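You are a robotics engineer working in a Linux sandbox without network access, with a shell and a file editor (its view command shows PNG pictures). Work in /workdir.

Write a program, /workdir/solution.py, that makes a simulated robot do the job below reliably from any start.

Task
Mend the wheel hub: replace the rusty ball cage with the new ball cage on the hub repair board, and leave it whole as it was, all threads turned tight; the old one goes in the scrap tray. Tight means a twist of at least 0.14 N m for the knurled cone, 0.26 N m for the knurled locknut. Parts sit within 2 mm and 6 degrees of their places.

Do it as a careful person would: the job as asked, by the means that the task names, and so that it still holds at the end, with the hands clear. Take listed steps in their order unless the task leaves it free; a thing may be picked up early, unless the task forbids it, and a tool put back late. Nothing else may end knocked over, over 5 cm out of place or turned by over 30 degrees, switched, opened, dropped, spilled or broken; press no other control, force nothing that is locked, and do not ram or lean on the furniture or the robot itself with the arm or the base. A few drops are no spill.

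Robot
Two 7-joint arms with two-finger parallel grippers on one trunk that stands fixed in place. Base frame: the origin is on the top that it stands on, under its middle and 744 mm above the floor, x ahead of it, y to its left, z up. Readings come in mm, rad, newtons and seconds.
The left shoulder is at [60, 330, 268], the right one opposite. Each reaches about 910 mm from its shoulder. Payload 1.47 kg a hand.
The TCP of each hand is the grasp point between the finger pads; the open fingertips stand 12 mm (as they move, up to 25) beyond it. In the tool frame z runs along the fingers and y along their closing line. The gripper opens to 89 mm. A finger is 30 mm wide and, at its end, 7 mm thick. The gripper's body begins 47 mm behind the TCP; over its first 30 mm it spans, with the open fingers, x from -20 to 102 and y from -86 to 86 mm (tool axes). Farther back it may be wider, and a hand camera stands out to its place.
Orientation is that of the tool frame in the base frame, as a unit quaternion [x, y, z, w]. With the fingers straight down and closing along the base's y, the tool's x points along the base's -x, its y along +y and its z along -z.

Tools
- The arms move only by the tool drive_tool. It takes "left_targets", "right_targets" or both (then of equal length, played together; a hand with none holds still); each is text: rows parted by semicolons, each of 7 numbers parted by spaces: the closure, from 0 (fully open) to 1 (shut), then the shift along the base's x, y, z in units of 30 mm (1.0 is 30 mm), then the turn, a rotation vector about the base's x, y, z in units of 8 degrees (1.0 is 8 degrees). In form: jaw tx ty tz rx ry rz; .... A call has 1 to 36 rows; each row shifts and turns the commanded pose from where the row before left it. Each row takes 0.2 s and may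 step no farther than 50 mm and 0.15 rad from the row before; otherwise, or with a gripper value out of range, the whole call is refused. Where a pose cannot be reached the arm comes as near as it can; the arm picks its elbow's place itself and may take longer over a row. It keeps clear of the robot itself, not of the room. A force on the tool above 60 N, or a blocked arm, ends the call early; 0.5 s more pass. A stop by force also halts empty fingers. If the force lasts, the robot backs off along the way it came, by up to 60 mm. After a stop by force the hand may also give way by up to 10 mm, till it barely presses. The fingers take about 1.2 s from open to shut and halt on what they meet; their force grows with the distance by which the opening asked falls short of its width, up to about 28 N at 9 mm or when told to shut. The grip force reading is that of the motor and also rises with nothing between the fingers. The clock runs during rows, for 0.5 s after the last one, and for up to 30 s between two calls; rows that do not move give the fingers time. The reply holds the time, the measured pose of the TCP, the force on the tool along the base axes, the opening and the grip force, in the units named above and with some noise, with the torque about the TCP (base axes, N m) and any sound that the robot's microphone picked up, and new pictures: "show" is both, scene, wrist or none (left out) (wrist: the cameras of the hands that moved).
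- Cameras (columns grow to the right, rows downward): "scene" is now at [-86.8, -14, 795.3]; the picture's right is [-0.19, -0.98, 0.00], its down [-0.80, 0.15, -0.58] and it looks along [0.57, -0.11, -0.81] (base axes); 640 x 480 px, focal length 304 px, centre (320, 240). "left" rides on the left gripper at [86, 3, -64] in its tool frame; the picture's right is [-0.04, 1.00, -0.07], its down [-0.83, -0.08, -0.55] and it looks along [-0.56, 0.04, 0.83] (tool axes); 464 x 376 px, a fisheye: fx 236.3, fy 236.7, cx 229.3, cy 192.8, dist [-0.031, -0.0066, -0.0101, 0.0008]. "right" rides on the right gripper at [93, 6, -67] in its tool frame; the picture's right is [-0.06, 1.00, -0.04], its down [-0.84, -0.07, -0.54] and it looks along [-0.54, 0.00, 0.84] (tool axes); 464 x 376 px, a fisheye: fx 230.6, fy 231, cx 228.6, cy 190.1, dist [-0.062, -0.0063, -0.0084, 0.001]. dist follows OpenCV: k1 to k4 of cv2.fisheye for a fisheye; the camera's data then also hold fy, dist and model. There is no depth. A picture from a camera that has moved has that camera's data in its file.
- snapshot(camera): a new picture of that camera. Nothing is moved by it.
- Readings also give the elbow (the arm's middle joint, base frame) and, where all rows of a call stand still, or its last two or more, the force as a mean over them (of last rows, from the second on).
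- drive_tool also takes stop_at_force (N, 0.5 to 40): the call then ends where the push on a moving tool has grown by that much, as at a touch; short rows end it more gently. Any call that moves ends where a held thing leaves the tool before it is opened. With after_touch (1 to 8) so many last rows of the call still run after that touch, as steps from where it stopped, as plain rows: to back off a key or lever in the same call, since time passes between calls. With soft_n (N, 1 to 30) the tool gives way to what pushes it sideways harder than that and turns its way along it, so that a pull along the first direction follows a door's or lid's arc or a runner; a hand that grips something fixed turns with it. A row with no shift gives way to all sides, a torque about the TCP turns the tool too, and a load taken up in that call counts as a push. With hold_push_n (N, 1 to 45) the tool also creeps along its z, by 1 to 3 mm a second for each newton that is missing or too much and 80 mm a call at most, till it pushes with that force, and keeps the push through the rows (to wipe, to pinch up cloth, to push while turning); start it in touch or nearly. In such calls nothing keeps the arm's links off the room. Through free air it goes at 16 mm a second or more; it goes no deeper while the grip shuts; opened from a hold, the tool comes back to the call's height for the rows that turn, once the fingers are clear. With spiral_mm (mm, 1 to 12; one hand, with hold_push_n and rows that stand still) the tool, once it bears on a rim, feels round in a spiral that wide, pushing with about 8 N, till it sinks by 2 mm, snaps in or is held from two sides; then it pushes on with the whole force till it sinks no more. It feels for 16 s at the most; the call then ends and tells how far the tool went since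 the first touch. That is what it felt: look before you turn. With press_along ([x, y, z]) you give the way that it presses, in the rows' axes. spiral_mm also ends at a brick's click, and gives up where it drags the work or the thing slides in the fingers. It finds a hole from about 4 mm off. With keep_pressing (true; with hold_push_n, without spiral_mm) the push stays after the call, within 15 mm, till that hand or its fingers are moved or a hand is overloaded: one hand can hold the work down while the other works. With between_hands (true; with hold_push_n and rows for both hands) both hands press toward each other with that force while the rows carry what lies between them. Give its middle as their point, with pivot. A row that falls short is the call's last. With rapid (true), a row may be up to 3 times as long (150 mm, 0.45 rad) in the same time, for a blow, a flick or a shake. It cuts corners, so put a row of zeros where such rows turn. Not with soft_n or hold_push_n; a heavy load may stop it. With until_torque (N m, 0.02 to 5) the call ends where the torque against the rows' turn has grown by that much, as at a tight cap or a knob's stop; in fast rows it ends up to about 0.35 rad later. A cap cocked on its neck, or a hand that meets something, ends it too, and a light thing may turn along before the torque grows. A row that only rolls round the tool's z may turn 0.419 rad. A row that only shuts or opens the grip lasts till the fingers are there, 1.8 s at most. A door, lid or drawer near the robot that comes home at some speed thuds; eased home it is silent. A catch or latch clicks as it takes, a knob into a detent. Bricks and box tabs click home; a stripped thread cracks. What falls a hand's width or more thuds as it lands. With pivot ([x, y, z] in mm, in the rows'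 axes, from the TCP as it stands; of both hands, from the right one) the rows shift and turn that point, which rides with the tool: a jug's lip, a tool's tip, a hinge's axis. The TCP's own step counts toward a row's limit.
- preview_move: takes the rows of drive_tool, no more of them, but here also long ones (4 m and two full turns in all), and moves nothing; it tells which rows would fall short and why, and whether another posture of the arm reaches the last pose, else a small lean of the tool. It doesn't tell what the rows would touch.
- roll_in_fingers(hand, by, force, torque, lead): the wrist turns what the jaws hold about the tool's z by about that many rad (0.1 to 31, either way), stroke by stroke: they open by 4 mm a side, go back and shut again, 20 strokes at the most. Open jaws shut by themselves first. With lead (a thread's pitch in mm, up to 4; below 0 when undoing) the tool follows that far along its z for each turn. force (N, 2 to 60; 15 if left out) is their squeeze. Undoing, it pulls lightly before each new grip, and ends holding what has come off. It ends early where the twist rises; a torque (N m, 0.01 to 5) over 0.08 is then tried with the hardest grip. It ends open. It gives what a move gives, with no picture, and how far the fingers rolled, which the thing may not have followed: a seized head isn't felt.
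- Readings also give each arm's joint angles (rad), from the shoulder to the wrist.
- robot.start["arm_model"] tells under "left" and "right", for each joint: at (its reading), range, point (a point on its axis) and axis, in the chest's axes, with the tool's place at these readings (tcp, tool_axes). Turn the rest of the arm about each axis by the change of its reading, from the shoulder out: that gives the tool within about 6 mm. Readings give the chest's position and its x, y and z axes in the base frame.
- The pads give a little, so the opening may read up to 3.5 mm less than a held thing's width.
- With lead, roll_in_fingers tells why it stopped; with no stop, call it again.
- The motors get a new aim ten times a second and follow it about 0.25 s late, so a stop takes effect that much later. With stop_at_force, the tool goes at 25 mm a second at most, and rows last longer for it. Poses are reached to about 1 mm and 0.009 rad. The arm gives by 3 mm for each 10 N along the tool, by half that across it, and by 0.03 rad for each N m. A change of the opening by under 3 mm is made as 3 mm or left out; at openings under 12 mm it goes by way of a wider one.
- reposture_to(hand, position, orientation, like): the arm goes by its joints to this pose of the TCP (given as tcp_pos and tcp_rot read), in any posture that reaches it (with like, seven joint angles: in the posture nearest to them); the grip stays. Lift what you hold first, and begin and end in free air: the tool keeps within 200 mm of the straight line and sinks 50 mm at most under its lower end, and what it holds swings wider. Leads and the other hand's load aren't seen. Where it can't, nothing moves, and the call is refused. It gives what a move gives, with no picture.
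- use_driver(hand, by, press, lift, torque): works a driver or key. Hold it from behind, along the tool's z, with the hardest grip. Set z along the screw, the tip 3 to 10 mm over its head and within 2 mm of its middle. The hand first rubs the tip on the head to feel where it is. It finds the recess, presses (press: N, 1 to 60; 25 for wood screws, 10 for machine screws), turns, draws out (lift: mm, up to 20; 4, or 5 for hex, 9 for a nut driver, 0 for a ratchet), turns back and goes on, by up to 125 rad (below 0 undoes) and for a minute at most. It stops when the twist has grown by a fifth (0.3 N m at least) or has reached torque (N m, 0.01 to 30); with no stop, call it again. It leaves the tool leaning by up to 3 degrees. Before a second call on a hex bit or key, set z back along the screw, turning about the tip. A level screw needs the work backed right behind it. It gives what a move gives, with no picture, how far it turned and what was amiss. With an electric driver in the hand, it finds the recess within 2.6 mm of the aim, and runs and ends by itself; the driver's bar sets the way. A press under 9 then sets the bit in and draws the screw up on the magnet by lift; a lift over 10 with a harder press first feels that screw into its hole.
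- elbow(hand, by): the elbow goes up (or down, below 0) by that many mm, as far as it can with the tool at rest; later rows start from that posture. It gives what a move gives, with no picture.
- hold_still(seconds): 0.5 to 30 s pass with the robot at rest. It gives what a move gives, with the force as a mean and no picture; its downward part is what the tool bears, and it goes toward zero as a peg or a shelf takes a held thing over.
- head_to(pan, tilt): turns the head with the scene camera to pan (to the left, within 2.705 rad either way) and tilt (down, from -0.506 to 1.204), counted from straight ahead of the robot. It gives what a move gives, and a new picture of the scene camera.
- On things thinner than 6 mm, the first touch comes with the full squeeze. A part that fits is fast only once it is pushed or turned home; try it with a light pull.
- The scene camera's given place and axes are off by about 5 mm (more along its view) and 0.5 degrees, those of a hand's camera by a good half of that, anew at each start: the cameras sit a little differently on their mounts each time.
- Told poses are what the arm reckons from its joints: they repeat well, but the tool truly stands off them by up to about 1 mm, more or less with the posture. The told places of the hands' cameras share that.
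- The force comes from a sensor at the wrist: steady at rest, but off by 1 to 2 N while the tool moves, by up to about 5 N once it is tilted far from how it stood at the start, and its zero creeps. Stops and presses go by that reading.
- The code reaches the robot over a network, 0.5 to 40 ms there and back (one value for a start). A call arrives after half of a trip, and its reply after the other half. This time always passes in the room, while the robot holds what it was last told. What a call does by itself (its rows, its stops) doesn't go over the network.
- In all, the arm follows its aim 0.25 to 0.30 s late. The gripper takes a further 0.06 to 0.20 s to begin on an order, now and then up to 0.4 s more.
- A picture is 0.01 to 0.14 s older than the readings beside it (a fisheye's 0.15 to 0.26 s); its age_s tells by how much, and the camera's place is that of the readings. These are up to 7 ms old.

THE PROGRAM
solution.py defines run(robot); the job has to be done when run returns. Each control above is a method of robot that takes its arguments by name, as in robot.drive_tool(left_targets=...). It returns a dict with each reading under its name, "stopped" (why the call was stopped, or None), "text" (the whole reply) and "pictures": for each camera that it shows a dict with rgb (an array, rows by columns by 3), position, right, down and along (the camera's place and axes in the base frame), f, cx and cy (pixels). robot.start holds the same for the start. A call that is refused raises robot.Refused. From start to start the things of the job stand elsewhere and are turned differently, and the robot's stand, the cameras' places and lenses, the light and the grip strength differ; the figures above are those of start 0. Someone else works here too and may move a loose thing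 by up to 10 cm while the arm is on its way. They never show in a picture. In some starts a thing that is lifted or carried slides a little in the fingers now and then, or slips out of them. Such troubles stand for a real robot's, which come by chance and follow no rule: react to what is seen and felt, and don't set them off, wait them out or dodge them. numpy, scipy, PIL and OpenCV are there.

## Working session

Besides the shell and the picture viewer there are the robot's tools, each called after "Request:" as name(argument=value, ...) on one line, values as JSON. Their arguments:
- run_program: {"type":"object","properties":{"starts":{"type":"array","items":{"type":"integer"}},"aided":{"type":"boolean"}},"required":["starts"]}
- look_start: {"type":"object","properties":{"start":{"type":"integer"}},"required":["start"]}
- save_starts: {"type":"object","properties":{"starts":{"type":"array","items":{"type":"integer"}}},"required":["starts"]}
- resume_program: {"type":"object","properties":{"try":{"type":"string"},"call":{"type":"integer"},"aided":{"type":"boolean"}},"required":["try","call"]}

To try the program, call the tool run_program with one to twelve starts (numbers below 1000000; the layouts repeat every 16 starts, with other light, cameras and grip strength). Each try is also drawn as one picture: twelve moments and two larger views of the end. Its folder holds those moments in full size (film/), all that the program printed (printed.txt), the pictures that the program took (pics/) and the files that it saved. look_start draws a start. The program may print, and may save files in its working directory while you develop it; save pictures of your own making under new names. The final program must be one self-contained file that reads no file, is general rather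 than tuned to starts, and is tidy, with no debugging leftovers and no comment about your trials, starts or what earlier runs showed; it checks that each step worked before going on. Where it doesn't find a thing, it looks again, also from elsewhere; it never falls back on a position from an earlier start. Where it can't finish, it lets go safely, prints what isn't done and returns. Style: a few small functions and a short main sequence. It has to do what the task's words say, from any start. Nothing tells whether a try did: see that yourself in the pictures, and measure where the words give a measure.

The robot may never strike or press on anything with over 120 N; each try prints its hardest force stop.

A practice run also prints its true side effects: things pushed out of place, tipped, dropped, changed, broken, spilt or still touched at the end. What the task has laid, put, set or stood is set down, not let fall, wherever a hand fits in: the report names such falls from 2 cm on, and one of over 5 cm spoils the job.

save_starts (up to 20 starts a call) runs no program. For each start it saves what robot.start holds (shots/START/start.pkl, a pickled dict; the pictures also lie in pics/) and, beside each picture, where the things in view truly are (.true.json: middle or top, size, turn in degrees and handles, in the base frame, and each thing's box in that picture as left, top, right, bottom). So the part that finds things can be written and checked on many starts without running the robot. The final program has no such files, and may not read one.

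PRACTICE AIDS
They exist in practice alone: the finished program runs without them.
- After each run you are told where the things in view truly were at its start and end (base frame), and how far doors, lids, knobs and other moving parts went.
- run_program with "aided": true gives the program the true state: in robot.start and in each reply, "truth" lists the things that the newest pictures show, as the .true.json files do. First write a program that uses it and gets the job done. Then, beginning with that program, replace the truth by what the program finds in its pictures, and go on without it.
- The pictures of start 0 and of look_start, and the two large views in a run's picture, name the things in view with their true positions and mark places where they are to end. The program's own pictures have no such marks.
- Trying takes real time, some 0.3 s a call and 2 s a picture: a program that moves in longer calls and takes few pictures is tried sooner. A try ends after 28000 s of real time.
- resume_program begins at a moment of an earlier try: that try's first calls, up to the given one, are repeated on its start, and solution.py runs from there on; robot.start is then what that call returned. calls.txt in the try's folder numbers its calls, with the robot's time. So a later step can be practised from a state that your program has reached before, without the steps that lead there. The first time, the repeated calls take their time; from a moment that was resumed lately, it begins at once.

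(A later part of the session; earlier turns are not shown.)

Request:
run_program(starts=[2,34,44,19,39,33], aided=true)

```text
start 2: the program ran to its end; ended at 4566 s after 2106 calls; force stops 2, the hardest at 75 N; side effects: overhaul cone was turned back after it was tightened; picture: runs/029_start2/film.png
truly, at the start (base frame, mm): ball cage middle [539.0, -265.0, 26.0], turned -11.0 degrees; hub shell middle [350.0, -249.0, 90.0], turned 15.0 degrees; ball cage middle [350.0, -249.0, 122.0], turned 15.0 degrees; axle spacer middle [350.0, -249.0, 138.0], turned 15.0 degrees; knurled cone middle [350.0, -249.0, 127.0], turned -162.0 degrees; knurled locknut middle [350.0, -249.0, 145.0], turned 15.0 degrees; overhaul scrap top [562.0, -347.0, 16.0], turned 166.0 degrees; wheel hub leaflet middle [287.0, 103.0, 127.0], turned -15.0 degrees; scrap tray middle [562.0, -347.0, 25.0], turned 166.0 degrees; axle stand middle [350.0, -249.0, 83.0], turned 15.0 degrees; hub repair board middle [395.0, -218.0, 24.0], turned 0.0 degrees
truly, at the end (base frame, mm): ball cage middle [542.0, -265.0, 26.0], turned -11.0 degrees; hub shell middle [365.0, -244.0, 90.0], turned 41.0 degrees; knurled cone middle [365.0, -244.0, 130.0], turned 78.0 degrees; knurled locknut middle [365.0, -244.0, 148.0], turned 0.0 degrees; overhaul scrap top [566.0, -347.0, 16.0], turned 167.0 degrees; axle stand middle [365.0, -244.0, 83.0], turned 13.0 degrees; wheel hub leaflet middle [287.0, 103.0, 127.0], turned -15.0 degrees; hub repair board middle [398.0, -220.0, 24.0], turned 0.0 degrees; scrap tray middle [566.0, -347.0, 25.0], turned 167.0 degrees
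Trouble: the locknut has not come undone.
Trouble: the locknut has not come undone.
Trouble: stopped in row 4 (right hand): the force on the tool passed its limit at 73 N (the readings are from after the stop); the commanded pose is now the measured one.
Trouble: stopped in row 4 (right hand): the force on the tool passed its limit at 75 N (the readings are from after the stop); the commanded pose is now the measured one.
Trouble: the locknut cannot be picked up where it lies.
Not done: take off the locknut, and the steps after that.

start 34: the program ran to its end; ended at 2631 s after 1514 calls; force stops 0; side effects: none; picture: runs/029_start34/film.png
truly, at the start (base frame, mm): ball cage middle [539.0, -265.0, 26.0], turned -11.0 degrees; hub shell middle [350.0, -249.0, 90.0], turned 15.0 degrees; ball cage middle [350.0, -249.0, 122.0], turned 15.0 degrees; knurled cone middle [350.0, -249.0, 127.0], turned -162.0 degrees; knurled locknut middle [350.0, -249.0, 145.0], turned 15.0 degrees; overhaul scrap top [562.0, -347.0, 16.0], turned 166.0 degrees; wheel hub leaflet middle [287.0, 103.0, 127.0], turned -15.0 degrees; scrap tray middle [562.0, -347.0, 25.0], turned 166.0 degrees; axle stand middle [350.0, -249.0, 83.0], turned 15.0 degrees; hub repair board middle [395.0, -218.0, 24.0], turned 0.0 degrees
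truly, at the end (base frame, mm): ball cage middle [352.0, -252.0, 57.0], turned -154.0 degrees; hub shell middle [352.0, -252.0, 90.0], turned 14.0 degrees; knurled cone middle [352.0, -252.0, 127.0], turned -18.0 degrees; knurled locknut middle [352.0, -252.0, 145.0], turned -28.0 degrees; rusty ball cage middle [558.0, -343.0, 19.0], turned 92.0 degrees; overhaul scrap top [564.0, -350.0, 16.0], turned 168.0 degrees; axle stand middle [352.0, -252.0, 83.0], turned 18.0 degrees; wheel hub leaflet middle [287.0, 103.0, 127.0], turned -15.0 degrees; hub repair board middle [396.0, -220.0, 24.0], turned 0.0 degrees; scrap tray middle [564.0, -350.0, 25.0], turned 168.0 degrees
The cone took a twist of 0.24 N m.
The locknut took a twist of 0.22 N m.
The hub is together again. Not confirmed: the pads slip on the locknut before 0.26 N m is felt.

start 44: the program ran to its end; ended at 1257 s after 983 calls; force stops 0; side effects: none; picture: runs/029_start44/film.png
truly, at the start (base frame, mm): hub shell middle [290.0, -219.0, 85.0], turned -4.0 degrees; ball cage middle [531.0, -230.0, 20.0], turned 21.0 degrees; knurled cone middle [290.0, -219.0, 123.0], turned 74.0 degrees; knurled locknut middle [290.0, -219.0, 140.0], turned -4.0 degrees; overhaul scrap top [437.0, -114.0, 11.0], turned -13.0 degrees; wheel hub leaflet middle [369.0, 74.0, 132.0], turned 3.0 degrees; scrap tray middle [437.0, -114.0, 22.0], turned -13.0 degrees; hub repair board middle [385.0, -192.0, 19.0], turned 3.0 degrees; axle stand middle [290.0, -219.0, 78.0], turned -4.0 degrees
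truly, at the end (base frame, mm): hub shell middle [291.0, -223.0, 85.0], turned -8.0 degrees; ball cage middle [291.0, -223.0, 117.0], turned 63.0 degrees; knurled cone middle [292.0, -223.0, 122.0], turned -136.0 degrees; knurled locknut middle [292.0, -223.0, 140.0], turned -20.0 degrees; rusty ball cage middle [438.0, -122.0, 14.0], turned -10.0 degrees; overhaul scrap top [438.0, -115.0, 11.0], turned -13.0 degrees; wheel hub leaflet middle [369.0, 74.0, 132.0], turned 3.0 degrees; axle stand middle [292.0, -223.0, 78.0], turned -5.0 degrees; hub repair board middle [386.0, -195.0, 19.0], turned 3.0 degrees; scrap tray middle [438.0, -115.0, 22.0], turned -13.0 degrees
The cone took a twist of 0.19 N m.
The locknut took a twist of 0.20 N m.
The hub is together again. Not confirmed: the pads slip on the locknut before 0.26 N m is felt.

start 19: the program ran to its end; ended at 2006 s after 1476 calls; force stops 0; side effects: overhaul cage worn was dropped, not set down; picture: runs/029_start19/film.png
truly, at the start (base frame, mm): hub shell middle [331.0, -211.0, 95.0], turned 15.0 degrees; ball cage middle [558.0, -239.0, 25.0], turned 0.0 degrees; knurled cone middle [331.0, -211.0, 135.0], turned 110.0 degrees; knurled locknut middle [331.0, -211.0, 154.0], turned 15.0 degrees; overhaul scrap top [533.0, -123.0, 15.0], turned -159.0 degrees; wheel hub leaflet middle [354.0, 101.0, 137.0], turned 7.0 degrees; axle stand middle [331.0, -211.0, 87.0], turned 15.0 degrees; hub repair board middle [416.0, -193.0, 23.0], turned 0.0 degrees
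truly, at the end (base frame, mm): hub shell middle [332.0, -215.0, 95.0], turned 16.0 degrees; ball cage middle [332.0, -215.0, 129.0], turned 55.0 degrees; axle spacer middle [436.0, -229.0, 15.0], turned -17.0 degrees; knurled cone middle [458.0, -193.0, 28.0], turned 88.0 degrees; knurled locknut middle [496.0, -295.0, 23.0], turned 0.0 degrees; rusty ball cage middle [450.0, -160.0, 19.0], turned 46.0 degrees; overhaul scrap top [454.0, -167.0, 15.0], turned -45.0 degrees; wheel hub leaflet middle [354.0, 101.0, 137.0], turned 7.0 degrees; axle stand middle [332.0, -216.0, 87.0], turned 15.0 degrees; hub repair board middle [417.0, -196.0, 23.0], turned 0.0 degrees; scrap tray middle [454.0, -167.0, 25.0], turned -45.0 degrees
Trouble: stopped in row 5 (right hand): the held thing left the tool; the commanded pose is now the measured one.
Trouble: the cone is not on the axle.
Trouble: the cone is not on the axle.
Trouble: the cone cannot be picked up where it lies.
Trouble: the cone cannot be picked up where it lies.
Trouble: the cone does not come to lie on its foot.
Not done: put on the cone, and the steps after that.

start 39: the program ran to its end; ended at 368 s after 419 calls; force stops 0; side effects: none; picture: runs/029_start39/film.png
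truly, at the start (base frame, mm): ball cage middle [564.0, -197.0, 20.0], turned 5.0 degrees; hub shell middle [351.0, -202.0, 94.0], turned -7.0 degrees; ball cage middle [351.0, -202.0, 130.0], turned -7.0 degrees; knurled cone middle [351.0, -202.0, 136.0], turned -7.0 degrees; knurled locknut middle [351.0, -202.0, 157.0], turned 75.0 degrees; overhaul scrap top [550.0, -111.0, 10.0], turned 34.0 degrees; wheel hub leaflet middle [389.0, 134.0, 119.0], turned 19.0 degrees; scrap tray middle [550.0, -111.0, 21.0], turned 34.0 degrees; hub repair board middle [425.0, -165.0, 18.0], turned 5.0 degrees; axle stand middle [351.0, -202.0, 86.0], turned -7.0 degrees
truly, at the end (base frame, mm): ball cage middle [564.0, -198.0, 20.0], turned 5.0 degrees; hub shell middle [350.0, -204.0, 94.0], turned -9.0 degrees; ball cage middle [351.0, -204.0, 130.0], turned -3.0 degrees; knurled cone middle [351.0, -204.0, 136.0], turned -18.0 degrees; knurled locknut middle [351.0, -204.0, 156.0], turned -5.0 degrees; overhaul scrap top [550.0, -112.0, 10.0], turned 34.0 degrees; wheel hub leaflet middle [389.0, 134.0, 119.0], turned 19.0 degrees; axle stand middle [351.0, -204.0, 86.0], turned -9.0 degrees; hub repair board middle [425.0, -166.0, 18.0], turned 5.0 degrees; scrap tray middle [550.0, -112.0, 21.0], turned 34.0 degrees

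start 33: the program ran to its end; ended at 347 s after 414 calls; force stops 0; side effects: none; picture: runs/029_start33/film.png
truly, at the start (base frame, mm): ball cage middle [508.0, -258.0, 22.0], turned 173.0 degrees; hub shell middle [320.0, -238.0, 86.0], turned -13.0 degrees; ball cage middle [320.0, -238.0, 119.0], turned -13.0 degrees; knurled cone middle [320.0, -238.0, 124.0], turned -13.0 degrees; knurled locknut middle [320.0, -238.0, 142.0], turned -13.0 degrees; overhaul scrap top [495.0, -128.0, 12.0], turned -177.0 degrees; wheel hub leaflet middle [319.0, 87.0, 126.0], turned 4.0 degrees; scrap tray middle [495.0, -128.0, 22.0], turned -177.0 degrees; axle stand middle [320.0, -238.0, 80.0], turned -13.0 degrees; hub repair board middle [369.0, -217.0, 20.0], turned 1.0 degrees
truly, at the end (base frame, mm): ball cage middle [508.0, -259.0, 22.0], turned 173.0 degrees; hub shell middle [321.0, -240.0, 86.0], turned -14.0 degrees; ball cage middle [321.0, -240.0, 119.0], turned -14.0 degrees; knurled cone middle [321.0, -240.0, 124.0], turned -15.0 degrees; knurled locknut middle [321.0, -240.0, 142.0], turned -21.0 degrees; overhaul scrap top [495.0, -129.0, 12.0], turned -177.0 degrees; axle stand middle [321.0, -240.0, 80.0], turned -14.0 degrees; wheel hub leaflet middle [319.0, 87.0, 126.0], turned 4.0 degrees; hub repair board middle [370.0, -218.0, 20.0], turned 1.0 degrees; scrap tray middle [495.0, -129.0, 22.0], turned -177.0 degrees
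```

```bash
cd /workdir; for s in 39 33; do grep -h "RES\|PRINT\|sound\|crack" runs/029_start$s/log.txt | sed -E 's/ s[p][0-9]+//g' | cut -c1-300; done; for s in 2 34 44 19; do echo == $s; grep -h "TIGHT\|PRINT" runs/029_start$s/log.txt | cut -c1-200; done
```

```text
# RES gentle co352 lo29 st353 co348 lo353 st353 sum 10.9 max 0.26 p90 0.19; co344 lo347 st352 sum 25.0 max 0.32 p90 0.24; co342 lo342 st352 sum 41.9 max 0.36 p90 0.25;
# RES on 46 32 43 43 co341 lo339 st351
# RES loosen 36 40 37 35 21 27 26 14 15 19 5 14 co342 lo355 st351
# RES gentle co347 lo11 st347 co346 lo341 st347 sum 9.7 max 0.18 p90 0.15; co346 lo332 st347 sum 21.9 max 0.24 p90 0.17; co345 lo325 st346 sum 35.4 max 0.28 p90 0.19;
# RES on 38 34 35 35 co345 lo323 st346
# RES loosen 16 26 29 25 28 27 26 26 19 18 21 18 co345 lo338 st346
== 2
# PRINT Trouble: the locknut has not come undone.
# PRINT Trouble: the locknut has not come undone.
# PRINT Trouble: stopped in row 4 (right hand): the force on the tool passed its limit at 73 N (the readings are from after the stop); the commanded pose is now the measured one.
# PRINT Trouble: stopped in row 4 (right hand): the force on the tool passed its limit at 75 N (the readings are from after the stop); the commanded pose is now the measured one.
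# PRINT Trouble: the locknut cannot be picked up where it lies.
# PRINT Not done: take off the locknut, and the steps after that.
== 34
# TIGHT cone 0.24 30 4.2
# PRINT The cone took a twist of 0.24 N m.
# TIGHT locknut 0.22 233 30.2
# PRINT The locknut took a twist of 0.22 N m.
# PRINT The hub is together again. Not confirmed: the pads slip on the locknut before 0.26 N m is felt.
== 44
# TIGHT cone 0.19 106 12.1
# PRINT The cone took a twist of 0.19 N m.
# TIGHT locknut 0.2 276 34.0
# PRINT The locknut took a twist of 0.20 N m.
# PRINT The hub is together again. Not confirmed: the pads slip on the locknut before 0.26 N m is felt.
== 19
# PRINT Trouble: stopped in row 5 (right hand): the held thing left the tool; the commanded pose is now the measured one.
# PRINT Trouble: the cone is not on the axle.
# PRINT Trouble: the cone is not on the axle.
# PRINT Trouble: the cone cannot be picked up where it lies.
# PRINT Trouble: the cone cannot be picked up where it lies.
# PRINT Trouble: the cone does not come to lie on its foot.
# PRINT Not done: put on the cone, and the steps after that.
```

```bash
cd /workdir && cat dev/build.sh && sed -n 1,330p dev/core2.py
```

```text
#!/bin/bash
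# build.sh log|final|<harness>
cd /workdir
case $1 in
 final) grep -v "^ *note(" dev/core2.py > solution.py;;
 log) cat dev/core2.py dev/wrap.py > solution.py;;
 *) cat dev/core2.py dev/$1.py dev/wrap.py > solution.py;;
esac
python3 -m pyflakes solution.py 2>/dev/null | grep -v "redefinition"; python3 -c "import ast;ast.parse(open('solution.py').read())"; wc -l solution.py
"""Mend the wheel hub: swap its rusty ball cage for the new one.

The right hand does the work; the left one holds the stand down while threads are turned.
Places come from the cameras, heights and the hub's size from touch. Units: mm, degrees, N, N m.
"""
from contextlib import suppress
from dataclasses import dataclass

import cv2
import numpy as np
from scipy.spatial.transform import Rotation as Rot

UP, LEVEL = np.array([0.0, 0.0, 1.0]), np.array([1.0, 1.0, 0.0])
OFFSETS = np.dstack([*np.mgrid[-300:301, -300:301], np.zeros((601, 601))])

# Points of a hand, in its tool frame.
TIPS = np.array([0.0, 0.0, 24.7])
SIDE_EDGE = np.array([-15.0, 0.0, 8.0])
LEANING_TIPS = np.array([-2.0, 0.0, 21.5])
REAR_CORNER, FRONT_CORNER = np.array([-14.0, 0.0, 23.5]), np.array([14.0, 0.0, 23.5])
CAMERA = np.array([93.0, 6.0, -67.0])
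FULL_GAP = 89.0

# Where the hands wait, and postures that leave the wrists room to turn.
LEFT_REST, RIGHT_REST = np.array([360.0, 170.0, 390.0]), np.array([400.0, -330.0, 315.0])
LEFT_POSTURE, RIGHT_POSTURE = [1.2, 0.1, 0, 2.1, -1.2, 0.5, 0.3], [0, -0.5, 0, 2.1, 0, 1.5, 0]
LOOKOUTS = [(20, -40, 0), (120, -50, 0), (240, -40, 0), (240, 80, 0), (110, 90, 0), (-30, 80, 0)]  # from the axle

# Turning threads.
STROKE = (15.0, 285.0)
HOLD_DOWN = 32.0
SPARE_TWIST = 0.11
CREEP = 0.005  # what a thread gains in one step of slipping pads, as a share of their twist

# The hub's proportions, scaled by the height of the axle as touched.
AXLE_HEIGHT, AXLE_WIDTH, PITCH = 152.0, 9.5, 1.0
FLANGE_HEIGHT, FLANGE_WIDTH, RIM_HEIGHT = 114.5, 52.3, 119.5
LOWER_SEAT, UPPER_SEAT, POST_HEIGHT, TRAY_HEIGHT = 45.2, 114.4, 10.0, 30.0


class Trouble(Exception):
    """A step did not work."""


@dataclass(eq=False)
class Part:
    name: str
    width: float
    height: float
    seat: float               # z of its foot in the whole hub
    hold: float               # fingertips above its foot in a grip
    twist: float = 0.0        # what counts as tight, for a threaded part
    place: np.ndarray = None  # where it lies; None while it is on the axle


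# ---------------------------------------------------------------- seeing

def top_view(picture, middle):
    """The picture laid onto the level plane through middle, one pixel for each of OFFSETS."""
    axes = np.array([picture['right'], picture['down'], picture['along']])
    x, y, z = np.moveaxis((middle + OFFSETS - picture['position']) @ axes.T, -1, 0)
    if picture.get('model') == 'fisheye':
        off = np.hypot(x, y) + 1e-9
        angle = np.minimum(np.arctan2(off, z), 1.35)
        scale = angle * np.polyval([*picture['dist'][::-1], 1], angle ** 2) / off
    else:
        scale = 1 / np.maximum(z, 1)
    column = picture['cx'] + picture['f'] * scale * x
    row = picture['cy'] + picture.get('fy', picture['f']) * scale * y
    view = cv2.remap(np.float32(picture['rgb']), np.float32(column), np.float32(row), cv2.INTER_LINEAR)
    return cv2.GaussianBlur(view, (0, 0), 1.0)


def distances(offset):
    return np.hypot(OFFSETS[..., 0] - offset[0], OFFSETS[..., 1] - offset[1])


def best(score):
    return np.unravel_index(score.argmax(), score.shape)


def blueness(view):
    return (view[..., 2] - view[..., 0]) / (view[..., 2] + view[..., 0] + 60)


def blue_mask(view):
    shade = blueness(view)
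    return np.uint8(shade > np.clip(0.4 * np.percentile(shade, 90), 0.045, 0.08))


def board_mask(view):
    """The largest blue patch with all that stands on it."""
    blue = cv2.morphologyEx(blue_mask(view), cv2.MORPH_OPEN, np.ones((9, 9)))
    patches, _ = cv2.findContours(blue, cv2.RETR_EXTERNAL, cv2.CHAIN_APPROX_SIMPLE)
    mask = np.zeros_like(blue)
    if patches:
        cv2.fillConvexPoly(mask, cv2.convexHull(max(patches, key=cv2.contourArea)), 1)
    return mask > 0


def clearance(view, ignored=False):
    """How far each point is from anything but bare board."""
    bare = cv2.morphologyEx((blue_mask(view) | ignored) & board_mask(view), cv2.MORPH_CLOSE, np.ones((5, 5)))
    return cv2.distanceTransform(bare, cv2.DIST_L2, 5)


def tray_score(view):
    """Near 1 in the middle of a large red patch."""
    return cv2.GaussianBlur(np.float32(view[..., 0] > 1.6 * view[..., 1:].max(-1) + 5), (0, 0), 25)


def disc_score(ground, width):
    """Near 1 in the middle of a round gap of about that width in a map of the ground."""
    angles, score = np.radians(np.arange(0, 360, 15)), 0
    for way in np.c_[np.cos(angles), np.sin(angles)]:
        inside, outside = (np.roll(ground, np.rint(-radius * way).astype(int), (0, 1)) for radius in (0.42 * width - 3, 0.55 * width + 6))
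        score += np.clip(3 * (outside - inside) / np.maximum(outside, 0.1) - 0.8, 0, 1) * (outside > 0.04) / len(angles)
    return cv2.GaussianBlur(score, (0, 0), width / 12)


def change(before, after):
    """Near 1 where a view differs from an earlier one by more than a shadow or a small shift."""
    old, new = (shade - 0.75 * shade.mean(-1, keepdims=True) for shade in (np.log(before + 20), np.log(after + 20)))
    new -= np.median((new - old)[before.any(-1)], axis=0)
    leeway = np.ones((7, 7))
    excess = np.maximum(cv2.erode(old, leeway) - new, new - cv2.dilate(old, leeway)).max(-1)
    return np.clip(12 * excess - 0.6, 0, 1)


def redness(view):
    """Hue of the cage in the middle, with the flange taken as grey: near 0.8 for rust, 0.3 for brass."""
    apart = distances((0, 0))
    red, green, blue = (view[apart < 16] / np.median(view[(apart > 17) & (apart < 22)], axis=0)).T
    weight = np.maximum(red - blue, 0) ** 2
    return weight @ (red - green) / (weight @ (red - blue))


# ---------------------------------------------------------------- moving

def facing(yaw, lean=0.0):
    """Fingers down with the camera toward yaw + 180; a lean above 0 lowers the camera."""
    return Rot.from_euler('ZY', [yaw, -lean], degrees=True) * Rot.from_quat([0, 1, 0, 0])


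def yaw_of(rot):
    x, y, _ = rot.apply([0, 1, 0])
    return np.degrees(np.arctan2(-x, y)) % 360


class Arm:
    """Takes a point of one hand to places in the base frame."""

    def __init__(self, robot, side, readings):
        self.robot, self.side, self.readings = robot, side, readings
        self.point, self.opening, self.gripped = TIPS, FULL_GAP, 0
        self.sync()

    def read(self, name):
        return np.array(self.readings[f'{self.side}_{name}'], float)

    rot = property(lambda self: Rot.from_quat(self.read('tcp_rot')))
    at = property(lambda self: self.read('tcp_pos') + self.rot.apply(self.point))
    gap = property(lambda self: float(self.read('finger_gap')))
    force = property(lambda self: self.read('contact_force'))
    loaded = property(lambda self: self.gripped > 4 and self.gap > min(self.gripped - 3, AXLE_WIDTH + 3))
    emptied = property(lambda self: self.gripped > 4 and not self.loaded)

    def sync(self):
        self.aim, self.aim_rot = self.read('tcp_pos'), self.rot

    def play(self, rows, shift=0 * UP, turn=0 * UP, free=False, **options):
        """Shift and turn the commanded pose in equal rows; tells whether something stopped it."""
        row = ' '.join(f'{v:.5f}' for v in (1 - self.opening / FULL_GAP, *shift / 30 / rows, *np.degrees(turn) / 8 / rows))
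        for remaining in range(rows, 0, -36):
            targets = {f'{self.side}_targets': '; '.join([row] * min(remaining, 36))}
            self.readings.update(self.robot.drive_tool(**targets, **options))
            if self.readings['stopped']:
                self.sync()
                return True
        self.aim, self.aim_rot = self.aim + shift, Rot.from_rotvec(turn) * self.aim_rot
        miss = self.read('tcp_pos') - self.aim
        if 'hold_push_n' in options:
            self.aim += miss - self.force * [0.2, 0.2, 0.3]
        elif free or shift.any() and np.linalg.norm(self.force) < 3:
            self.aim += (0.3 if np.linalg.norm(miss) < 1.8 else 0.9) * miss
            self.aim_rot = Rot.from_rotvec(0.3 * (self.rot * self.aim_rot.inv()).as_rotvec()) * self.aim_rot
        return False

    def go(self, to, rot, step, **options):
        shift, turn = to - rot.apply(self.point) - self.aim, (rot * self.aim_rot.inv()).as_rotvec()
        return self.play(int(max(np.linalg.norm(shift) / step, np.linalg.norm(turn) / 0.145)) + 1, shift, turn, **options)

    def move(self, to, rot=None, step=28.0):
        """Through free air, never the short way round past the wrist's stop."""
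        rot = self.aim_rot if rot is None else rot
        yaws = yaw_of(self.aim_rot), yaw_of(rot)
        if np.ptp(yaws) > 150:
            self.go((self.at + to) / 2, facing(np.mean(yaws)), step)
        for _ in range(2):
            if self.go(to, rot, step, free=True):
                raise Trouble(self.readings['stopped'])
            if np.linalg.norm(self.at - to) < 8:
                return
            self.sync()
        raise Trouble(f'the {self.side} hand does not reach {np.round(to)}')

    def feel(self, to, force=3.0, step=1.5):
        """Toward a place till the hand touches something; tells whether it did."""
        return self.go(to, self.aim_rot, step, stop_at_force=force)

    def roll(self, yaw, pitch=0.0, step=23.0, **options):
        by = yaw - yaw_of(self.aim_rot)
        return self.play(int(abs(by) / step) + 1, pitch * by / 360 * UP, np.radians(by) * UP, **options)

    def jaws(self, gap):
        self.opening = min(gap, FULL_GAP)
        self.play(2)
        self.gripped = 0 if gap else self.gap

    def reposture(self, to, rot, like):
        self.readings.update(self.robot.reposture_to(
            hand=self.side, position=list(to - rot.apply(self.point)), orientation=list(rot.as_quat()), like=like))
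        self.sync()


# ---------------------------------------------------------------- the job

class Job:
    def __init__(self, robot):
        readings = dict(robot.start)
        self.robot, self.left, self.arm = robot, Arm(robot, 'left', readings), Arm(robot, 'right', readings)
        self.floor, self.top, self.scale = 0.0, AXLE_HEIGHT + 45, 1.0  # safe guesses till they are touched
        self.camera_error = np.zeros(3)
        self.parts, self.doubts = [], []
        self.stand_held = self.old_out = False

    # Finding things.

    def picture(self):
        self.arm.play(1)
        return self.robot.snapshot(camera='right')['pictures']['right']

    def picture_over(self, place, yaw=270):
        rot = facing(yaw, -20)
        self.arm.move(place + (self.top + 142) * UP - rot.apply(CAMERA - self.arm.point), rot)
        return self.picture()

    def view(self, picture, place, height, yaw=270):
        return top_view(picture, place + (self.floor + height) * UP - facing(yaw).apply(self.camera_error))

    def look_down(self, place, height, yaw=270):
        return self.view(self.picture_over(place, yaw), place, height, yaw)

    def look_round(self):
        self.arm.opening = 0
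        return [self.picture_over(place) for place in self.lookouts]

    def look(self, place, height, width, taken=(), yaw=270):
        """Where a disc of that width (the tray, with none) is seen from above a place, or None."""
        view = self.look_down(place, height, yaw)
        score = (disc_score(blueness(view), width) if width else tray_score(view)) * board_mask(view)
        for other, radius in taken:
            score[distances(other - place) < radius] = 0
        likeliest = best(score + (score > 0.65) * (distances((0, 0)) < 12))
        note('LOOK', round(width), round(score[likeliest], 2), place + OFFSETS[likeliest])
        return place + OFFSETS[likeliest] if score[likeliest] > 0.65 else None

    def find(self, near, height, width, taken=()):
        """Look from several places till a thing is seen right under the camera; None if it never is."""
        for aside in ((0, 0, 0), (110, 0, 0), (-70, 0, 0), (0, -90, 0), (0, 70, 0)):
            seen = near + aside
            for _ in range(3):
                place, seen = seen, self.look(seen, height, width, taken)
                if seen is None:
                    break
                if np.linalg.norm(seen - place) < 10:
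                    return seen
        return None

    def find_board(self):
        for pan in (-0.25, -0.6, 0.1):
            picture = self.robot.head_to(pan=pan, tilt=1.0)['pictures']['scene']
            middle = np.array(picture['position']) - np.array(picture['along']) * picture['position'][2] / picture['along'][2]
            board = board_mask(top_view(picture, middle))
            note('BOARD', board.sum(), middle + OFFSETS[board].mean(0))
            if board.sum() > 60000:
                return middle + OFFSETS[board].mean(0)
        raise Trouble('the board is not found')

    def find_hub(self, near, height=FLANGE_HEIGHT, width=FLANGE_WIDTH):
        """Two opposite views give the axle's place and the camera's error."""
        one = self.find(near, height, width, self.others())
        other = None if one is None else self.look(one, height, width, yaw=90)
        if other is None or np.linalg.norm(other - one) > 20:
            raise Trouble('the hub is not found')
        self.axle = (one + other) / 2
        self.camera_error += facing(270).inv().apply(self.axle - one)

    def find_tray(self):
        tray = self.find(self.axle + (170, 0, 0), TRAY_HEIGHT / 2, 0)
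        if tray is None:
            raise Trouble('the scrap tray is not found')
        self.tray = tray

    def others(self, part=None):
        return [(other.place, other.width / 2 + 4) for other in self.parts if other is not part and other.place is not None]

    def find_part(self, part):
        """Sets where it lies on the board; one that is not there counts as being on the axle."""
        taken = [(self.axle, 40), (self.post, 0 if part is self.new else 12), *self.others(part)]
        part.place = self.find(self.axle + (150, 0, 0) if part.place is None else part.place, part.height, part.width, taken)

    def find_stray(self, part):
        """Where a thing of its size has turned up since the survey, on the table, the board or the stand; or None."""
        pairs, middle, finds = list(zip(self.first_round, self.look_round())), self.axle + (100, 0, 0), []
        taken = [(self.axle, 20), (self.post, 15), (self.tray, 50 if self.old_out else 0), *self.others(part)]
        for height in (-6, 6, 27):
            changes = [change(*(self.view(picture, middle, height) for picture in pair)) for pair in pairs]
            score = disc_score(1 - cv2.dilate(np.sort(changes, axis=0)[-2], np.ones((3, 3))), part.width)
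            for other, radius in taken:
                score[distances(other - middle) < radius] = 0
            agreement = (score > 0.6) * score * cv2.GaussianBlur(np.mean(changes, axis=0), (0, 0), part.width / 3)
            finds.append((agreement.max(), middle + OFFSETS[best(agreement)] + (self.floor + height) * UP))
            note('STRAY', round(score[best(agreement)], 2), round(finds[-1][0], 2), finds[-1][1])
        agreement, place = max(finds, key=lambda find: find[0])
        return place if agreement > 0.04 else None

    def free_spot(self, tall=False):
        """Bare board with room for the fingers, out of the way of both hands."""
        self.arm.move(self.axle + self.arm.at[2] * UP, facing(180))
```

```bash
cd /workdir && sed -n 330,900p dev/core2.py
```

```text
        self.arm.move(self.axle + self.arm.at[2] * UP, facing(180))
        room = clearance(self.view(self.picture(), self.axle, 0, 180))
        x, y = OFFSETS[..., 0], OFFSETS[..., 1]
        allowed, liked = ((x > -75) & (y > 0), (-30, 105)) if tall else ((x > 60) | (x > -20) & (y < 0), (85, -70))
        spot = best(np.where(allowed & (distances((0, 0)) > 108), np.minimum(room, 38) - 0.05 * distances(liked), -np.inf))
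        note('SPOT', OFFSETS[spot], room[spot])
        if room[spot] < 22:
            raise Trouble('there is no free room on the board')
        return self.axle + OFFSETS[spot]

    def roomy_spot(self, stray):
        """The place in front of the hub where a stray part would have the most room."""
        middle = self.axle + (150, 0, 0)
        apart = distances(stray - middle)
        room = clearance(self.look_down(middle, 0), apart < 20)
        spot = best(np.where(abs(OFFSETS[..., 0]) < 38, np.minimum(room, 60) - 0.05 * apart, -np.inf))
        note('ROOMY', OFFSETS[spot], room[spot])
        return middle + OFFSETS[spot]

    # Touching and gripping.

    def rise(self, extra=0.0):
        self.arm.move(self.arm.at * LEVEL + (self.top + 18 + extra) * UP)

    def outward(self, place, limit):
        """The yaw, within a limit of 180, that turns the camera away from the hub."""
        x, y, _ = place - self.axle
        return 180 + np.clip(np.degrees(np.arctan2(y, x)), -limit, limit)

    def hover(self, place, height, rot=None):
        self.arm.move(place + self.arm.at[2] * UP, rot)
        self.arm.move(place + (self.floor + height) * UP, rot)

    def touch(self, place, highest, lowest):
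        """The z of what the shut fingers meet at a place."""
        self.arm.opening = 0
        self.hover(place, highest, facing(180))
        if not self.arm.feel(place + (self.floor + lowest) * UP, step=2):
            raise Trouble(f'nothing is felt at {np.round(place)}')
        return self.arm.at[2]

    def pinch(self, place, level, width, yaws):
        """Shut on a thing from each yaw in turn; gives its middle as felt."""
        arm = self.arm
        for yaw in yaws:
            arm.jaws(width + 13)
            arm.roll(yaw)
            arm.go(place + level * UP, facing(yaw), 5, stop_at_force=4)
            before = arm.force
            arm.jaws(0)
            across = arm.rot.apply([0, 1, 0]) * LEVEL
            place = place + across * ((arm.at - place + 0.1 * (arm.force - before)) @ across)
        return place

    def centre(self):
        """Feel where the axle is now."""
        self.arm.opening = self.nut.width + 13
        self.hover(self.axle, self.top - self.floor + 12, facing(180))
        axle = self.pinch(self.axle, self.top - 12 * self.scale, self.nut.width, (270, 180))
        note('AXLE', axle, axle - self.axle, self.arm.read('joint angles'), self.left.force)
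        if self.arm.gap < AXLE_WIDTH / 2:
            raise Trouble('the axle is not felt')
        self.axle = axle
        self.arm.jaws(self.nut.width + 8)

    def stack_top(self, part):
        """The z of the top of what is on the axle, felt close beside it."""
        arm, expected = self.arm, part.seat + part.height
        arm.move(self.axle + (self.top + 8) * UP, facing(yaw_of(arm.aim_rot)))
        arm.jaws(AXLE_WIDTH * self.scale + 3.5)
        if not arm.feel(self.axle + (expected + 8) * UP, step=4):
            arm.feel(self.axle + (expected - 6) * UP)
        top = arm.at[2]
        note('STACK', part.name, round(top - expected, 2))
        arm.move(arm.at + 2 * UP)
        return top

    def fits(self, part):
        return -3 < self.arm.gap - part.width < 1.3

    def check_grip(self, part):
        if not self.fits(part):
            self.arm.jaws(part.width + 8)
            raise Trouble(f'the fingers do not get hold of the {part.name}')

    def check_held(self, part):
        if not self.arm.loaded:
            raise Trouble(f'the {part.name} has left the fingers')

    def seated(self, part):
        return -1.5 < self.stack_top(part) - part.seat - part.height < 2.7

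    def grip_level(self, part):
        foot = self.stack_top(part) - part.height
        if foot < part.seat - 4:
            raise Trouble(f'the {part.name} is not on the axle')
        return foot + part.hold

    def grip(self, part, level, yaw):
        """Take a part on the axle from above."""
        self.arm.jaws(part.width + 8)
        self.arm.roll(yaw)
        self.arm.go(self.axle + level * UP, facing(yaw), 5, stop_at_force=6)
        self.arm.jaws(0)
        self.check_grip(part)

    # The left hand.

    def hold_stand(self):
        left = self.left
        if self.stand_held and left.force[2] > 0.7 * HOLD_DOWN:
            return
        self.rise()
        self.arm.move(self.axle + (110, -20, self.top + 18), facing(180))
        self.free_stand()
        spot = self.axle + np.array([-40, 14, 22]) * self.scale + self.floor * UP
        rot = facing(np.degrees(np.arctan2(spot[1], spot[0])), 40) * Rot.from_euler('z', -90, degrees=True)
        left.opening, self.stand_held = 0, True
        left.move(spot + (-20, 110, 310))
        left.reposture(spot + (-10, 70, 190), rot, LEFT_POSTURE)
        left.move(spot + (-8, 35, 60), rot)
        left.move(spot + 14 * UP, rot, step=10)
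        if not left.feel(spot - 8 * UP):
            raise Trouble('the stand is not felt')
        before, press = left.force, dict(hold_push_n=HOLD_DOWN, press_along=[0, 0, -1], keep_pressing=True)
        left.play(8, **press)
        for _ in range(2):  # give way sideways, so that the stand is pressed but not shoved
            left.play(3, 0.25 * (left.force - before) * LEVEL, **press)

    def free_stand(self):
        if self.stand_held:
            self.left.go(self.left.at + (-4, 14, 25), self.left.aim_rot, 6, free=True)
            for to in (self.axle + (-50, 84, 215), self.axle + (-60, 124, 340), LEFT_REST):
                self.left.move(to)
            self.stand_held = False

    # Threads.

    def unscrew(self, part):
        """Stroke by stroke, till a light pull lifts it. A jam gives bit by bit under slow, slipping strokes."""
        arm, pitch = self.arm, PITCH * self.scale
        level, jammed = self.grip_level(part), False
        for _ in range(30):
            self.grip(part, level, STROKE[0])
            stiff = jammed or arm.roll(STROKE[1], pitch, until_torque=0.1)
            if stiff:
                arm.roll(STROKE[1], pitch, step=1.5 if jammed else 8)
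            if not arm.feel(self.axle + (level + 6) * UP, force=5, step=2.5):
                return
            before, level = level, level + pitch * np.ptp(STROKE) / 360
            if stiff:
                arm.jaws(part.width + 8)
                self.centre()
                level = self.grip_level(part)
                jammed = level < before + 0.3
        raise Trouble(f'the {part.name} has not come undone')

    def run_down(self, part):
        level = self.grip_level(part)
        for _ in range(16):
            self.grip(part, level, STROKE[1])
            if self.arm.roll(STROKE[0], 1.5 * PITCH, step=10, until_torque=0.08):
                break
            level = max(level - PITCH * self.scale * np.ptp(STROKE) / 360, part.seat + part.hold)
        self.arm.jaws(part.width + 8)

    def twists(self, part):
        """Turn it on in small steps, for a hand that is stopped swings back; yields the twist after each."""
        for _ in range(6):
            self.grip(part, part.seat + part.hold, STROKE[1])
            for yaw in np.arange(*STROKE, 2.5)[::-1]:
                self.arm.roll(yaw)
                yield self.arm.read('torque')[2]
            self.arm.jaws(part.width + 8)
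            self.centre()

    def tighten(self, part):
        """To well over the twist asked for; pads that slip before that still draw the thread on, bit by bit."""
        felt, peak = [0, 0], 0
        for twist in self.twists(part):
            felt.append(twist)
            peak = max(peak, np.median(felt[-3:]))
            if peak + CREEP * sum(felt) > part.twist + SPARE_TWIST:
                break
        note('TIGHT', part.name, peak, len(felt), round(sum(felt), 1))
        self.arm.jaws(part.width + 8)
        print(f'The {part.name} took a twist of {peak:.2f} N m.')
        if peak < part.twist:
            self.doubts.append(f'the pads slip on the {part.name} before {part.twist} N m is felt')

    # Carrying.

    def lift(self, part):
        clear = max(part.hold, 0)
        if self.arm.feel(self.arm.at * LEVEL + (self.top + clear + 10) * UP, force=8, step=5):
            raise Trouble(f'the {part.name} sticks')
        self.rise(clear + 4)
        self.check_held(part)

    def park(self, part, spot=None):
        arm = self.arm
        spot = self.free_spot(tall=part is self.shell) if spot is None else spot
        self.hover(spot, max(part.hold, 0) + 20)
        self.check_held(part)
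        if not arm.feel(spot + (self.floor + part.hold - 10) * UP, step=2):
            raise Trouble(f'the {part.name} does not meet the board')
        part.place = arm.at * LEVEL
        arm.jaws(part.width + 14)
        self.rise()

    def fetch(self, part, foot):
        """Take a part where it lies, from two sides in turn so that it sits in the middle of the hand."""
        arm, level = self.arm, foot + max(part.hold, 0.4)
        arm.opening = part.width + 13
        for yaws in self.outward(part.place, 45) + np.array([(45, -45), (-45, 45), (0, 90), (90, 0)]):
            self.hover(part.place, max(part.height + 10, TRAY_HEIGHT + 8), facing(yaws[0]))
            arm.feel(part.place + level * UP, force=4, step=5)
            if arm.at[2] < level + 4:
                part.place = self.pinch(part.place, level, part.width, yaws)
                return self.check_grip(part)
        raise Trouble(f'there is no room for the fingers round the {part.name}')

    def slide_on(self, part, slack):
        """Lower the held part over the axle till it is no more than slack above its seat."""
        arm, place, hold = self.arm, self.axle, max(part.hold, 0.4)
        self.hover(place, self.top - self.floor + hold + 8)
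        for _ in range(4):
            self.check_held(part)
            for foot, step in ((self.top - 6, 2), (part.seat + slack + 3, 5), (part.seat - 3, 1.5)):
                if arm.at[2] > foot + hold and arm.feel(place + (foot + hold) * UP, step=step):
                    break
            note('SLIDE', part.name, 'to top', round(arm.at[2] - hold - self.top, 1), 'to seat', round(arm.at[2] - hold - part.seat, 1))
            if arm.at[2] - hold < part.seat + slack:
                part.place = None
                return
            arm.play(4, hold_push_n=6, spiral_mm=4, press_along=[0, 0, -1])
            place = arm.at * LEVEL
        raise Trouble(f'the {part.name} does not go onto the axle')

    # The steps.

    def survey(self):
        """Find the hub and measure the board's height and the hub's size."""
        self.left.move(self.left.at * LEVEL + LEFT_REST[2] * UP)
        self.left.move(LEFT_REST)
        self.find_hub(self.find_board())
        top = self.touch(self.axle, AXLE_HEIGHT + 38, AXLE_HEIGHT - 30)
        self.rise()
        floor = self.touch(self.free_spot(), 35, -15)
        self.rise()
        scale = (top - floor) / AXLE_HEIGHT
        note('FLOOR', floor, scale, self.camera_error)
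        if not 0.85 < scale < 1.15:
            raise Trouble('the top of the axle is not found')
        self.floor, self.top, self.scale = floor, top, scale
        self.parts = self.nut, self.spacer, self.cone, self.shell, self.old, self.new = [
            Part(name, width * scale, height * scale, floor + seat * scale, hold * scale, twist)
            for name, width, height, seat, hold, twist in (
                ('locknut', 24.1, 8.0, 138.6, -2.0, 0.26),
                ('spacer', 18.0, 8.0, 130.6, 0.4, 0),
                ('cone', 25.0, 14.2, 116.4, 5.8, 0.14),
                ('hub shell', FLANGE_WIDTH, 74.3, 47.2, 55.5, 0),
                ('rusty cage', 26.0, 7.1, UPPER_SEAT, 0.4, 0),
                ('new cage', 26.0, 7.1, UPPER_SEAT, 0.4, 0))]
        self.post = self.new.place = self.find(self.axle + (150, 0, 0), self.new.height, self.new.width, [(self.axle, 40)])
        if self.post is None:
            raise Trouble('the new cage is not found')
        self.find_tray()
        self.lookouts = self.axle + LOOKOUTS
        self.first_round = self.look_round()

    def take_off(self, part):
        if part.place is not None:
            return
        if part.twist:
            self.hold_stand()
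        self.centre()
        if part.twist:
            self.unscrew(part)
        else:
            self.grip(part, self.grip_level(part), 180)
        self.lift(part)
        self.arm.roll(180)
        self.park(part)

    def find_rust(self):
        """Tells whether the rusty cage is the lower one, under the shell."""
        self.free_stand()
        hue = redness(self.look_down(self.axle, RIM_HEIGHT * self.scale))
        note('RUST', hue)
        self.lower = hue < 0.55
        if self.lower:
            self.old.seat = self.new.seat = self.floor + LOWER_SEAT * self.scale
        return self.lower

    def grip_upper_cage(self):
        """It stands so little above the shell's rim that only the fingers' sharp side edges catch it."""
        arm, rim = self.arm, self.floor + RIM_HEIGHT * self.scale
        arm.opening = self.old.width + 4.5
        self.rise(20)
        arm.roll(270)
        arm.point = SIDE_EDGE
        arm.move(self.axle + (self.top + 30) * UP, facing(270, -90))
        arm.move(self.axle + (rim + 7) * UP, facing(270, -90), step=12)
        arm.feel(self.axle + (rim - 4) * UP)
        for _ in range(7):  # up if the rim stops the fingers, down if they pass over the cage
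            shift = 0.4 if arm.gap > self.old.width else -0.7
            arm.jaws(self.old.width + 4.5)
            arm.play(1, shift * UP)
            arm.jaws(0)
            if self.fits(self.old):
                break

    def grip_lower_cage(self):
        """The hand leans, for the axle is longer than the fingers."""
        arm = self.arm
        arm.opening = self.old.width + 12
        self.rise(7)
        arm.point = LEANING_TIPS
        self.hover(self.axle, self.old.seat - self.floor + 35, facing(110, 26))
        arm.feel(self.axle + self.old.seat * UP, step=4)
        arm.jaws(0)

    def scrap(self, part):
        arm = self.arm
        if part.place is None:
            self.centre()
            self.grip_lower_cage() if self.lower else self.grip_upper_cage()
            if self.old_out and not self.fits(part):
                self.doubts.append('the rusty cage fell, and is seen nowhere outside the tray')
                return arm.jaws(FLANGE_WIDTH + 15)
            self.check_grip(part)
        else:
            self.fetch(part, self.floor)
        self.lift(part)
        self.rise(20)
        self.old_out = True
        self.find_tray()
        self.hover(self.tray, 42, facing(270, -40) if arm.point is SIDE_EDGE else facing(180, 5))
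        self.check_held(part)
        arm.feel(self.tray + (self.floor - 5) * UP, step=3)
        note('TRAY', arm.at[2] - self.floor)
        if arm.at[2] > self.floor + 24:
            raise Trouble('the bottom of the tray is not felt')
        arm.jaws(part.width + 10)
        part.place = self.tray

    def fetch_new_cage(self, part):
        """From its post or from the board; leaning, if it is to go to the lower seat."""
        arm, lean = self.arm, facing(110 if self.tray[1] > part.place[1] else 250, 26)
        top = self.touch(part.place, TRAY_HEIGHT + 8, 2)
        note('PEG', top - self.floor)
        foot = self.floor + POST_HEIGHT * (top > self.floor + part.height + POST_HEIGHT / 2)
        self.hover(part.place, TRAY_HEIGHT + 8)
        self.fetch(part, foot)
        if self.lower:
            arm.jaws(part.width + 12)
            arm.move(arm.at + 30 * UP)
            arm.point = LEANING_TIPS
            arm.move(part.place + (foot + 30) * UP, lean)
            arm.go(part.place + foot * UP, lean, 3, stop_at_force=3)
            arm.jaws(0)
            self.check_grip(part)
            arm.point = arm.rot.inv().apply(part.place + (foot + part.hold) * UP - arm.read('tcp_pos')) * [1, 0, 1]
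        arm.feel(arm.at + 14 * UP, force=8, step=3)
        self.check_held(part)

    def bring(self, part):
        """From where it lies onto the axle."""
        arm = self.arm
        self.fetch_new_cage(part) if part is self.new else self.fetch(part, self.floor)
        self.rise(max(part.hold, 0) + 6)
        upright = arm.point is TIPS
        arm.move(self.axle + arm.at[2] * UP, facing(180) if upright else facing(110, 26))
        self.slide_on(part, 11 * self.scale if part.twist else 8 if part is self.new and upright else 2)
        if part.twist:
            arm.play(1, -UP)
            arm.roll(STROKE[0], PITCH, step=14, until_torque=0.08)
        arm.jaws(part.width + 10)
        self.rise(6)
        arm.point = TIPS

    def put_on(self, part):
        if part.twist:
            self.hold_stand()
        self.centre()
        self.rise()
        self.find_part(part)
        self.centre() if part.place is None else self.bring(part)
        if part.twist:
            self.run_down(part)
        out_of_reach = part is self.new and self.lower  # the height of the shell on it tells
        if not out_of_reach and not self.seated(part):
            self.take_off(part)
            raise Trouble(f'the {part.name} did not get to its seat')
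        if part.twist:
            self.tighten(part)
        self.rise()

    def rest(self):
        self.arm.move(self.arm.at * LEVEL + max(self.arm.at[2], 260) * UP)
        self.arm.point = TIPS
        self.arm.move(RIGHT_REST)
        with suppress(self.robot.Refused):
            self.arm.reposture(RIGHT_REST, facing(180), RIGHT_POSTURE)

    # When a step fails.

    def let_go(self, part=None):
        """Set down a loose part; leave one that is fast where it is."""
        if part and self.arm.loaded:
            try:
                self.lift(part)
                self.arm.point = TIPS
                self.rise(max(part.hold, 0) + 20)
                self.park(part)
            except Trouble as trouble:
                print(f'While letting go: {trouble}.')
        self.arm.jaws(self.arm.gap + 8)
        try:
            self.rest()
        finally:
            self.free_stand()

    def pick_up(self, part, place):
        """Take a stray part any way that works, leaning away from the hub if that is near."""
        arm, near = self.arm, np.linalg.norm((place - self.axle) * LEVEL) < 95
        for turn, yaw in ((0, 90), (30, 180), (-30, 135), (60, 225), (-60, 110)):
            rot = facing(self.outward(place, 100) + turn, 26) if near else facing(yaw)
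            arm.opening = part.width + 16
            self.rise(7)
            arm.move(place * LEVEL + arm.at[2] * UP, rot)
            for aside in (0, 8, -8):
                target = place + rot.apply([aside, 0, 0]) * LEVEL
                arm.move(target + 45 * UP)
                arm.feel(target - 25 * UP, force=4, step=4)
                if arm.at[2] < place[2] + 15:
                    arm.play(1, 1.5 * UP)
                    arm.jaws(0)
                    if part.height - 2.5 < arm.gap < part.width + 5:
                        return
                    arm.jaws(part.width + 16)
                arm.move(arm.at * LEVEL + (place[2] + 45) * UP)
        raise Trouble(f'the {part.name} cannot be picked up where it lies')

    def lies_right(self, part):
        """On its foot, it is at its full width on top from both sides. Otherwise it is turned to face along y."""
        arm = self.arm
        arm.opening = part.width + 13
        self.hover(part.place, 35, facing(270))
        for yaw in (270, 180):
            part.place = self.pinch(part.place, self.floor + part.height - 3.5, part.width, [yaw])
            right = self.fits(part)
            note('LIES', yaw, arm.gap)
            if not right:
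                arm.roll(180)
                break
        arm.jaws(part.width + 13)
        arm.move(part.place + (self.floor + 45) * UP)
        return right

    def tip_over(self, part):
        """A quarter turn about x: taken with the hand leaning one way, set down with it leaning the other."""
        arm = self.arm
        self.hover(part.place, 45, facing(270))
        for arm.point, lean, gap in ((REAR_CORNER, -65, 0), (FRONT_CORNER, 22, part.width + 13)):
            arm.move(part.place + (self.floor + 40) * UP, facing(270, lean))
            arm.feel(part.place + (self.floor - 5) * UP, step=3)
            arm.jaws(gap)
            arm.move(arm.at + 40 * UP)
        arm.point = TIPS

    def rescue(self, part):
        """Bring a small part that fell to a free spot in front of the hub, and onto its foot."""
        astray = False
        for _ in range(14):
            place = self.find_stray(part)
            if place is None:
                return
            part.place, spot = place * LEVEL, self.roomy_spot(place)
            astray = place[0] < self.axle[0] + 100 or np.linalg.norm(part.place - spot) > (45 if astray else 20)
            if astray:
                self.pick_up(part, place)
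                self.lift(part)
                self.park(part, spot)
            elif self.lies_right(part):
                return self.rise()
            else:
                self.tip_over(part)
                self.rise()
        raise Trouble(f'the {part.name} does not come to lie on its foot')

    def find_again(self, part, fell):
        bare = () if self.shell.place is None else (LOWER_SEAT, self.old.width)
        self.find_hub(self.axle, *bare)
        if fell and part is not self.shell:
            self.rescue(part)
        self.find_part(part)

    def attempt(self, step, *parts):
        """Do a step; after a failure let go, see where things are now and try again."""
        fell = False
        for failures in range(5):
            try:
                self.rest()
                if failures and parts:
                    self.find_again(*parts, fell or failures > 1)
                return step(*parts)
            except (Trouble, self.robot.Refused) as trouble:
                print(f'Trouble: {trouble}.')
                fell = self.arm.emptied
                self.let_go(*parts)
        raise Trouble(' '.join([step.__name__.replace('_', ' '), *(f'the {part.name}' for part in parts)]))


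def run(robot):
    job = Job(robot)
    try:
        job.attempt(job.survey)
        stack = [job.nut, job.spacer, job.cone]
        for part in stack:
            job.attempt(job.take_off, part)
        if job.attempt(job.find_rust):
            stack.append(job.shell)
            job.attempt(job.take_off, job.shell)
        job.attempt(job.scrap, job.old)
        for part in [job.new, *reversed(stack)]:
            job.attempt(job.put_on, part)
        job.let_go()
        print('The hub is together again.', *(f'Not confirmed: {doubt}.' for doubt in job.doubts))
    except (Trouble, robot.Refused) as trouble:
        print(f'Not done: {trouble}, and the steps after that.')
```

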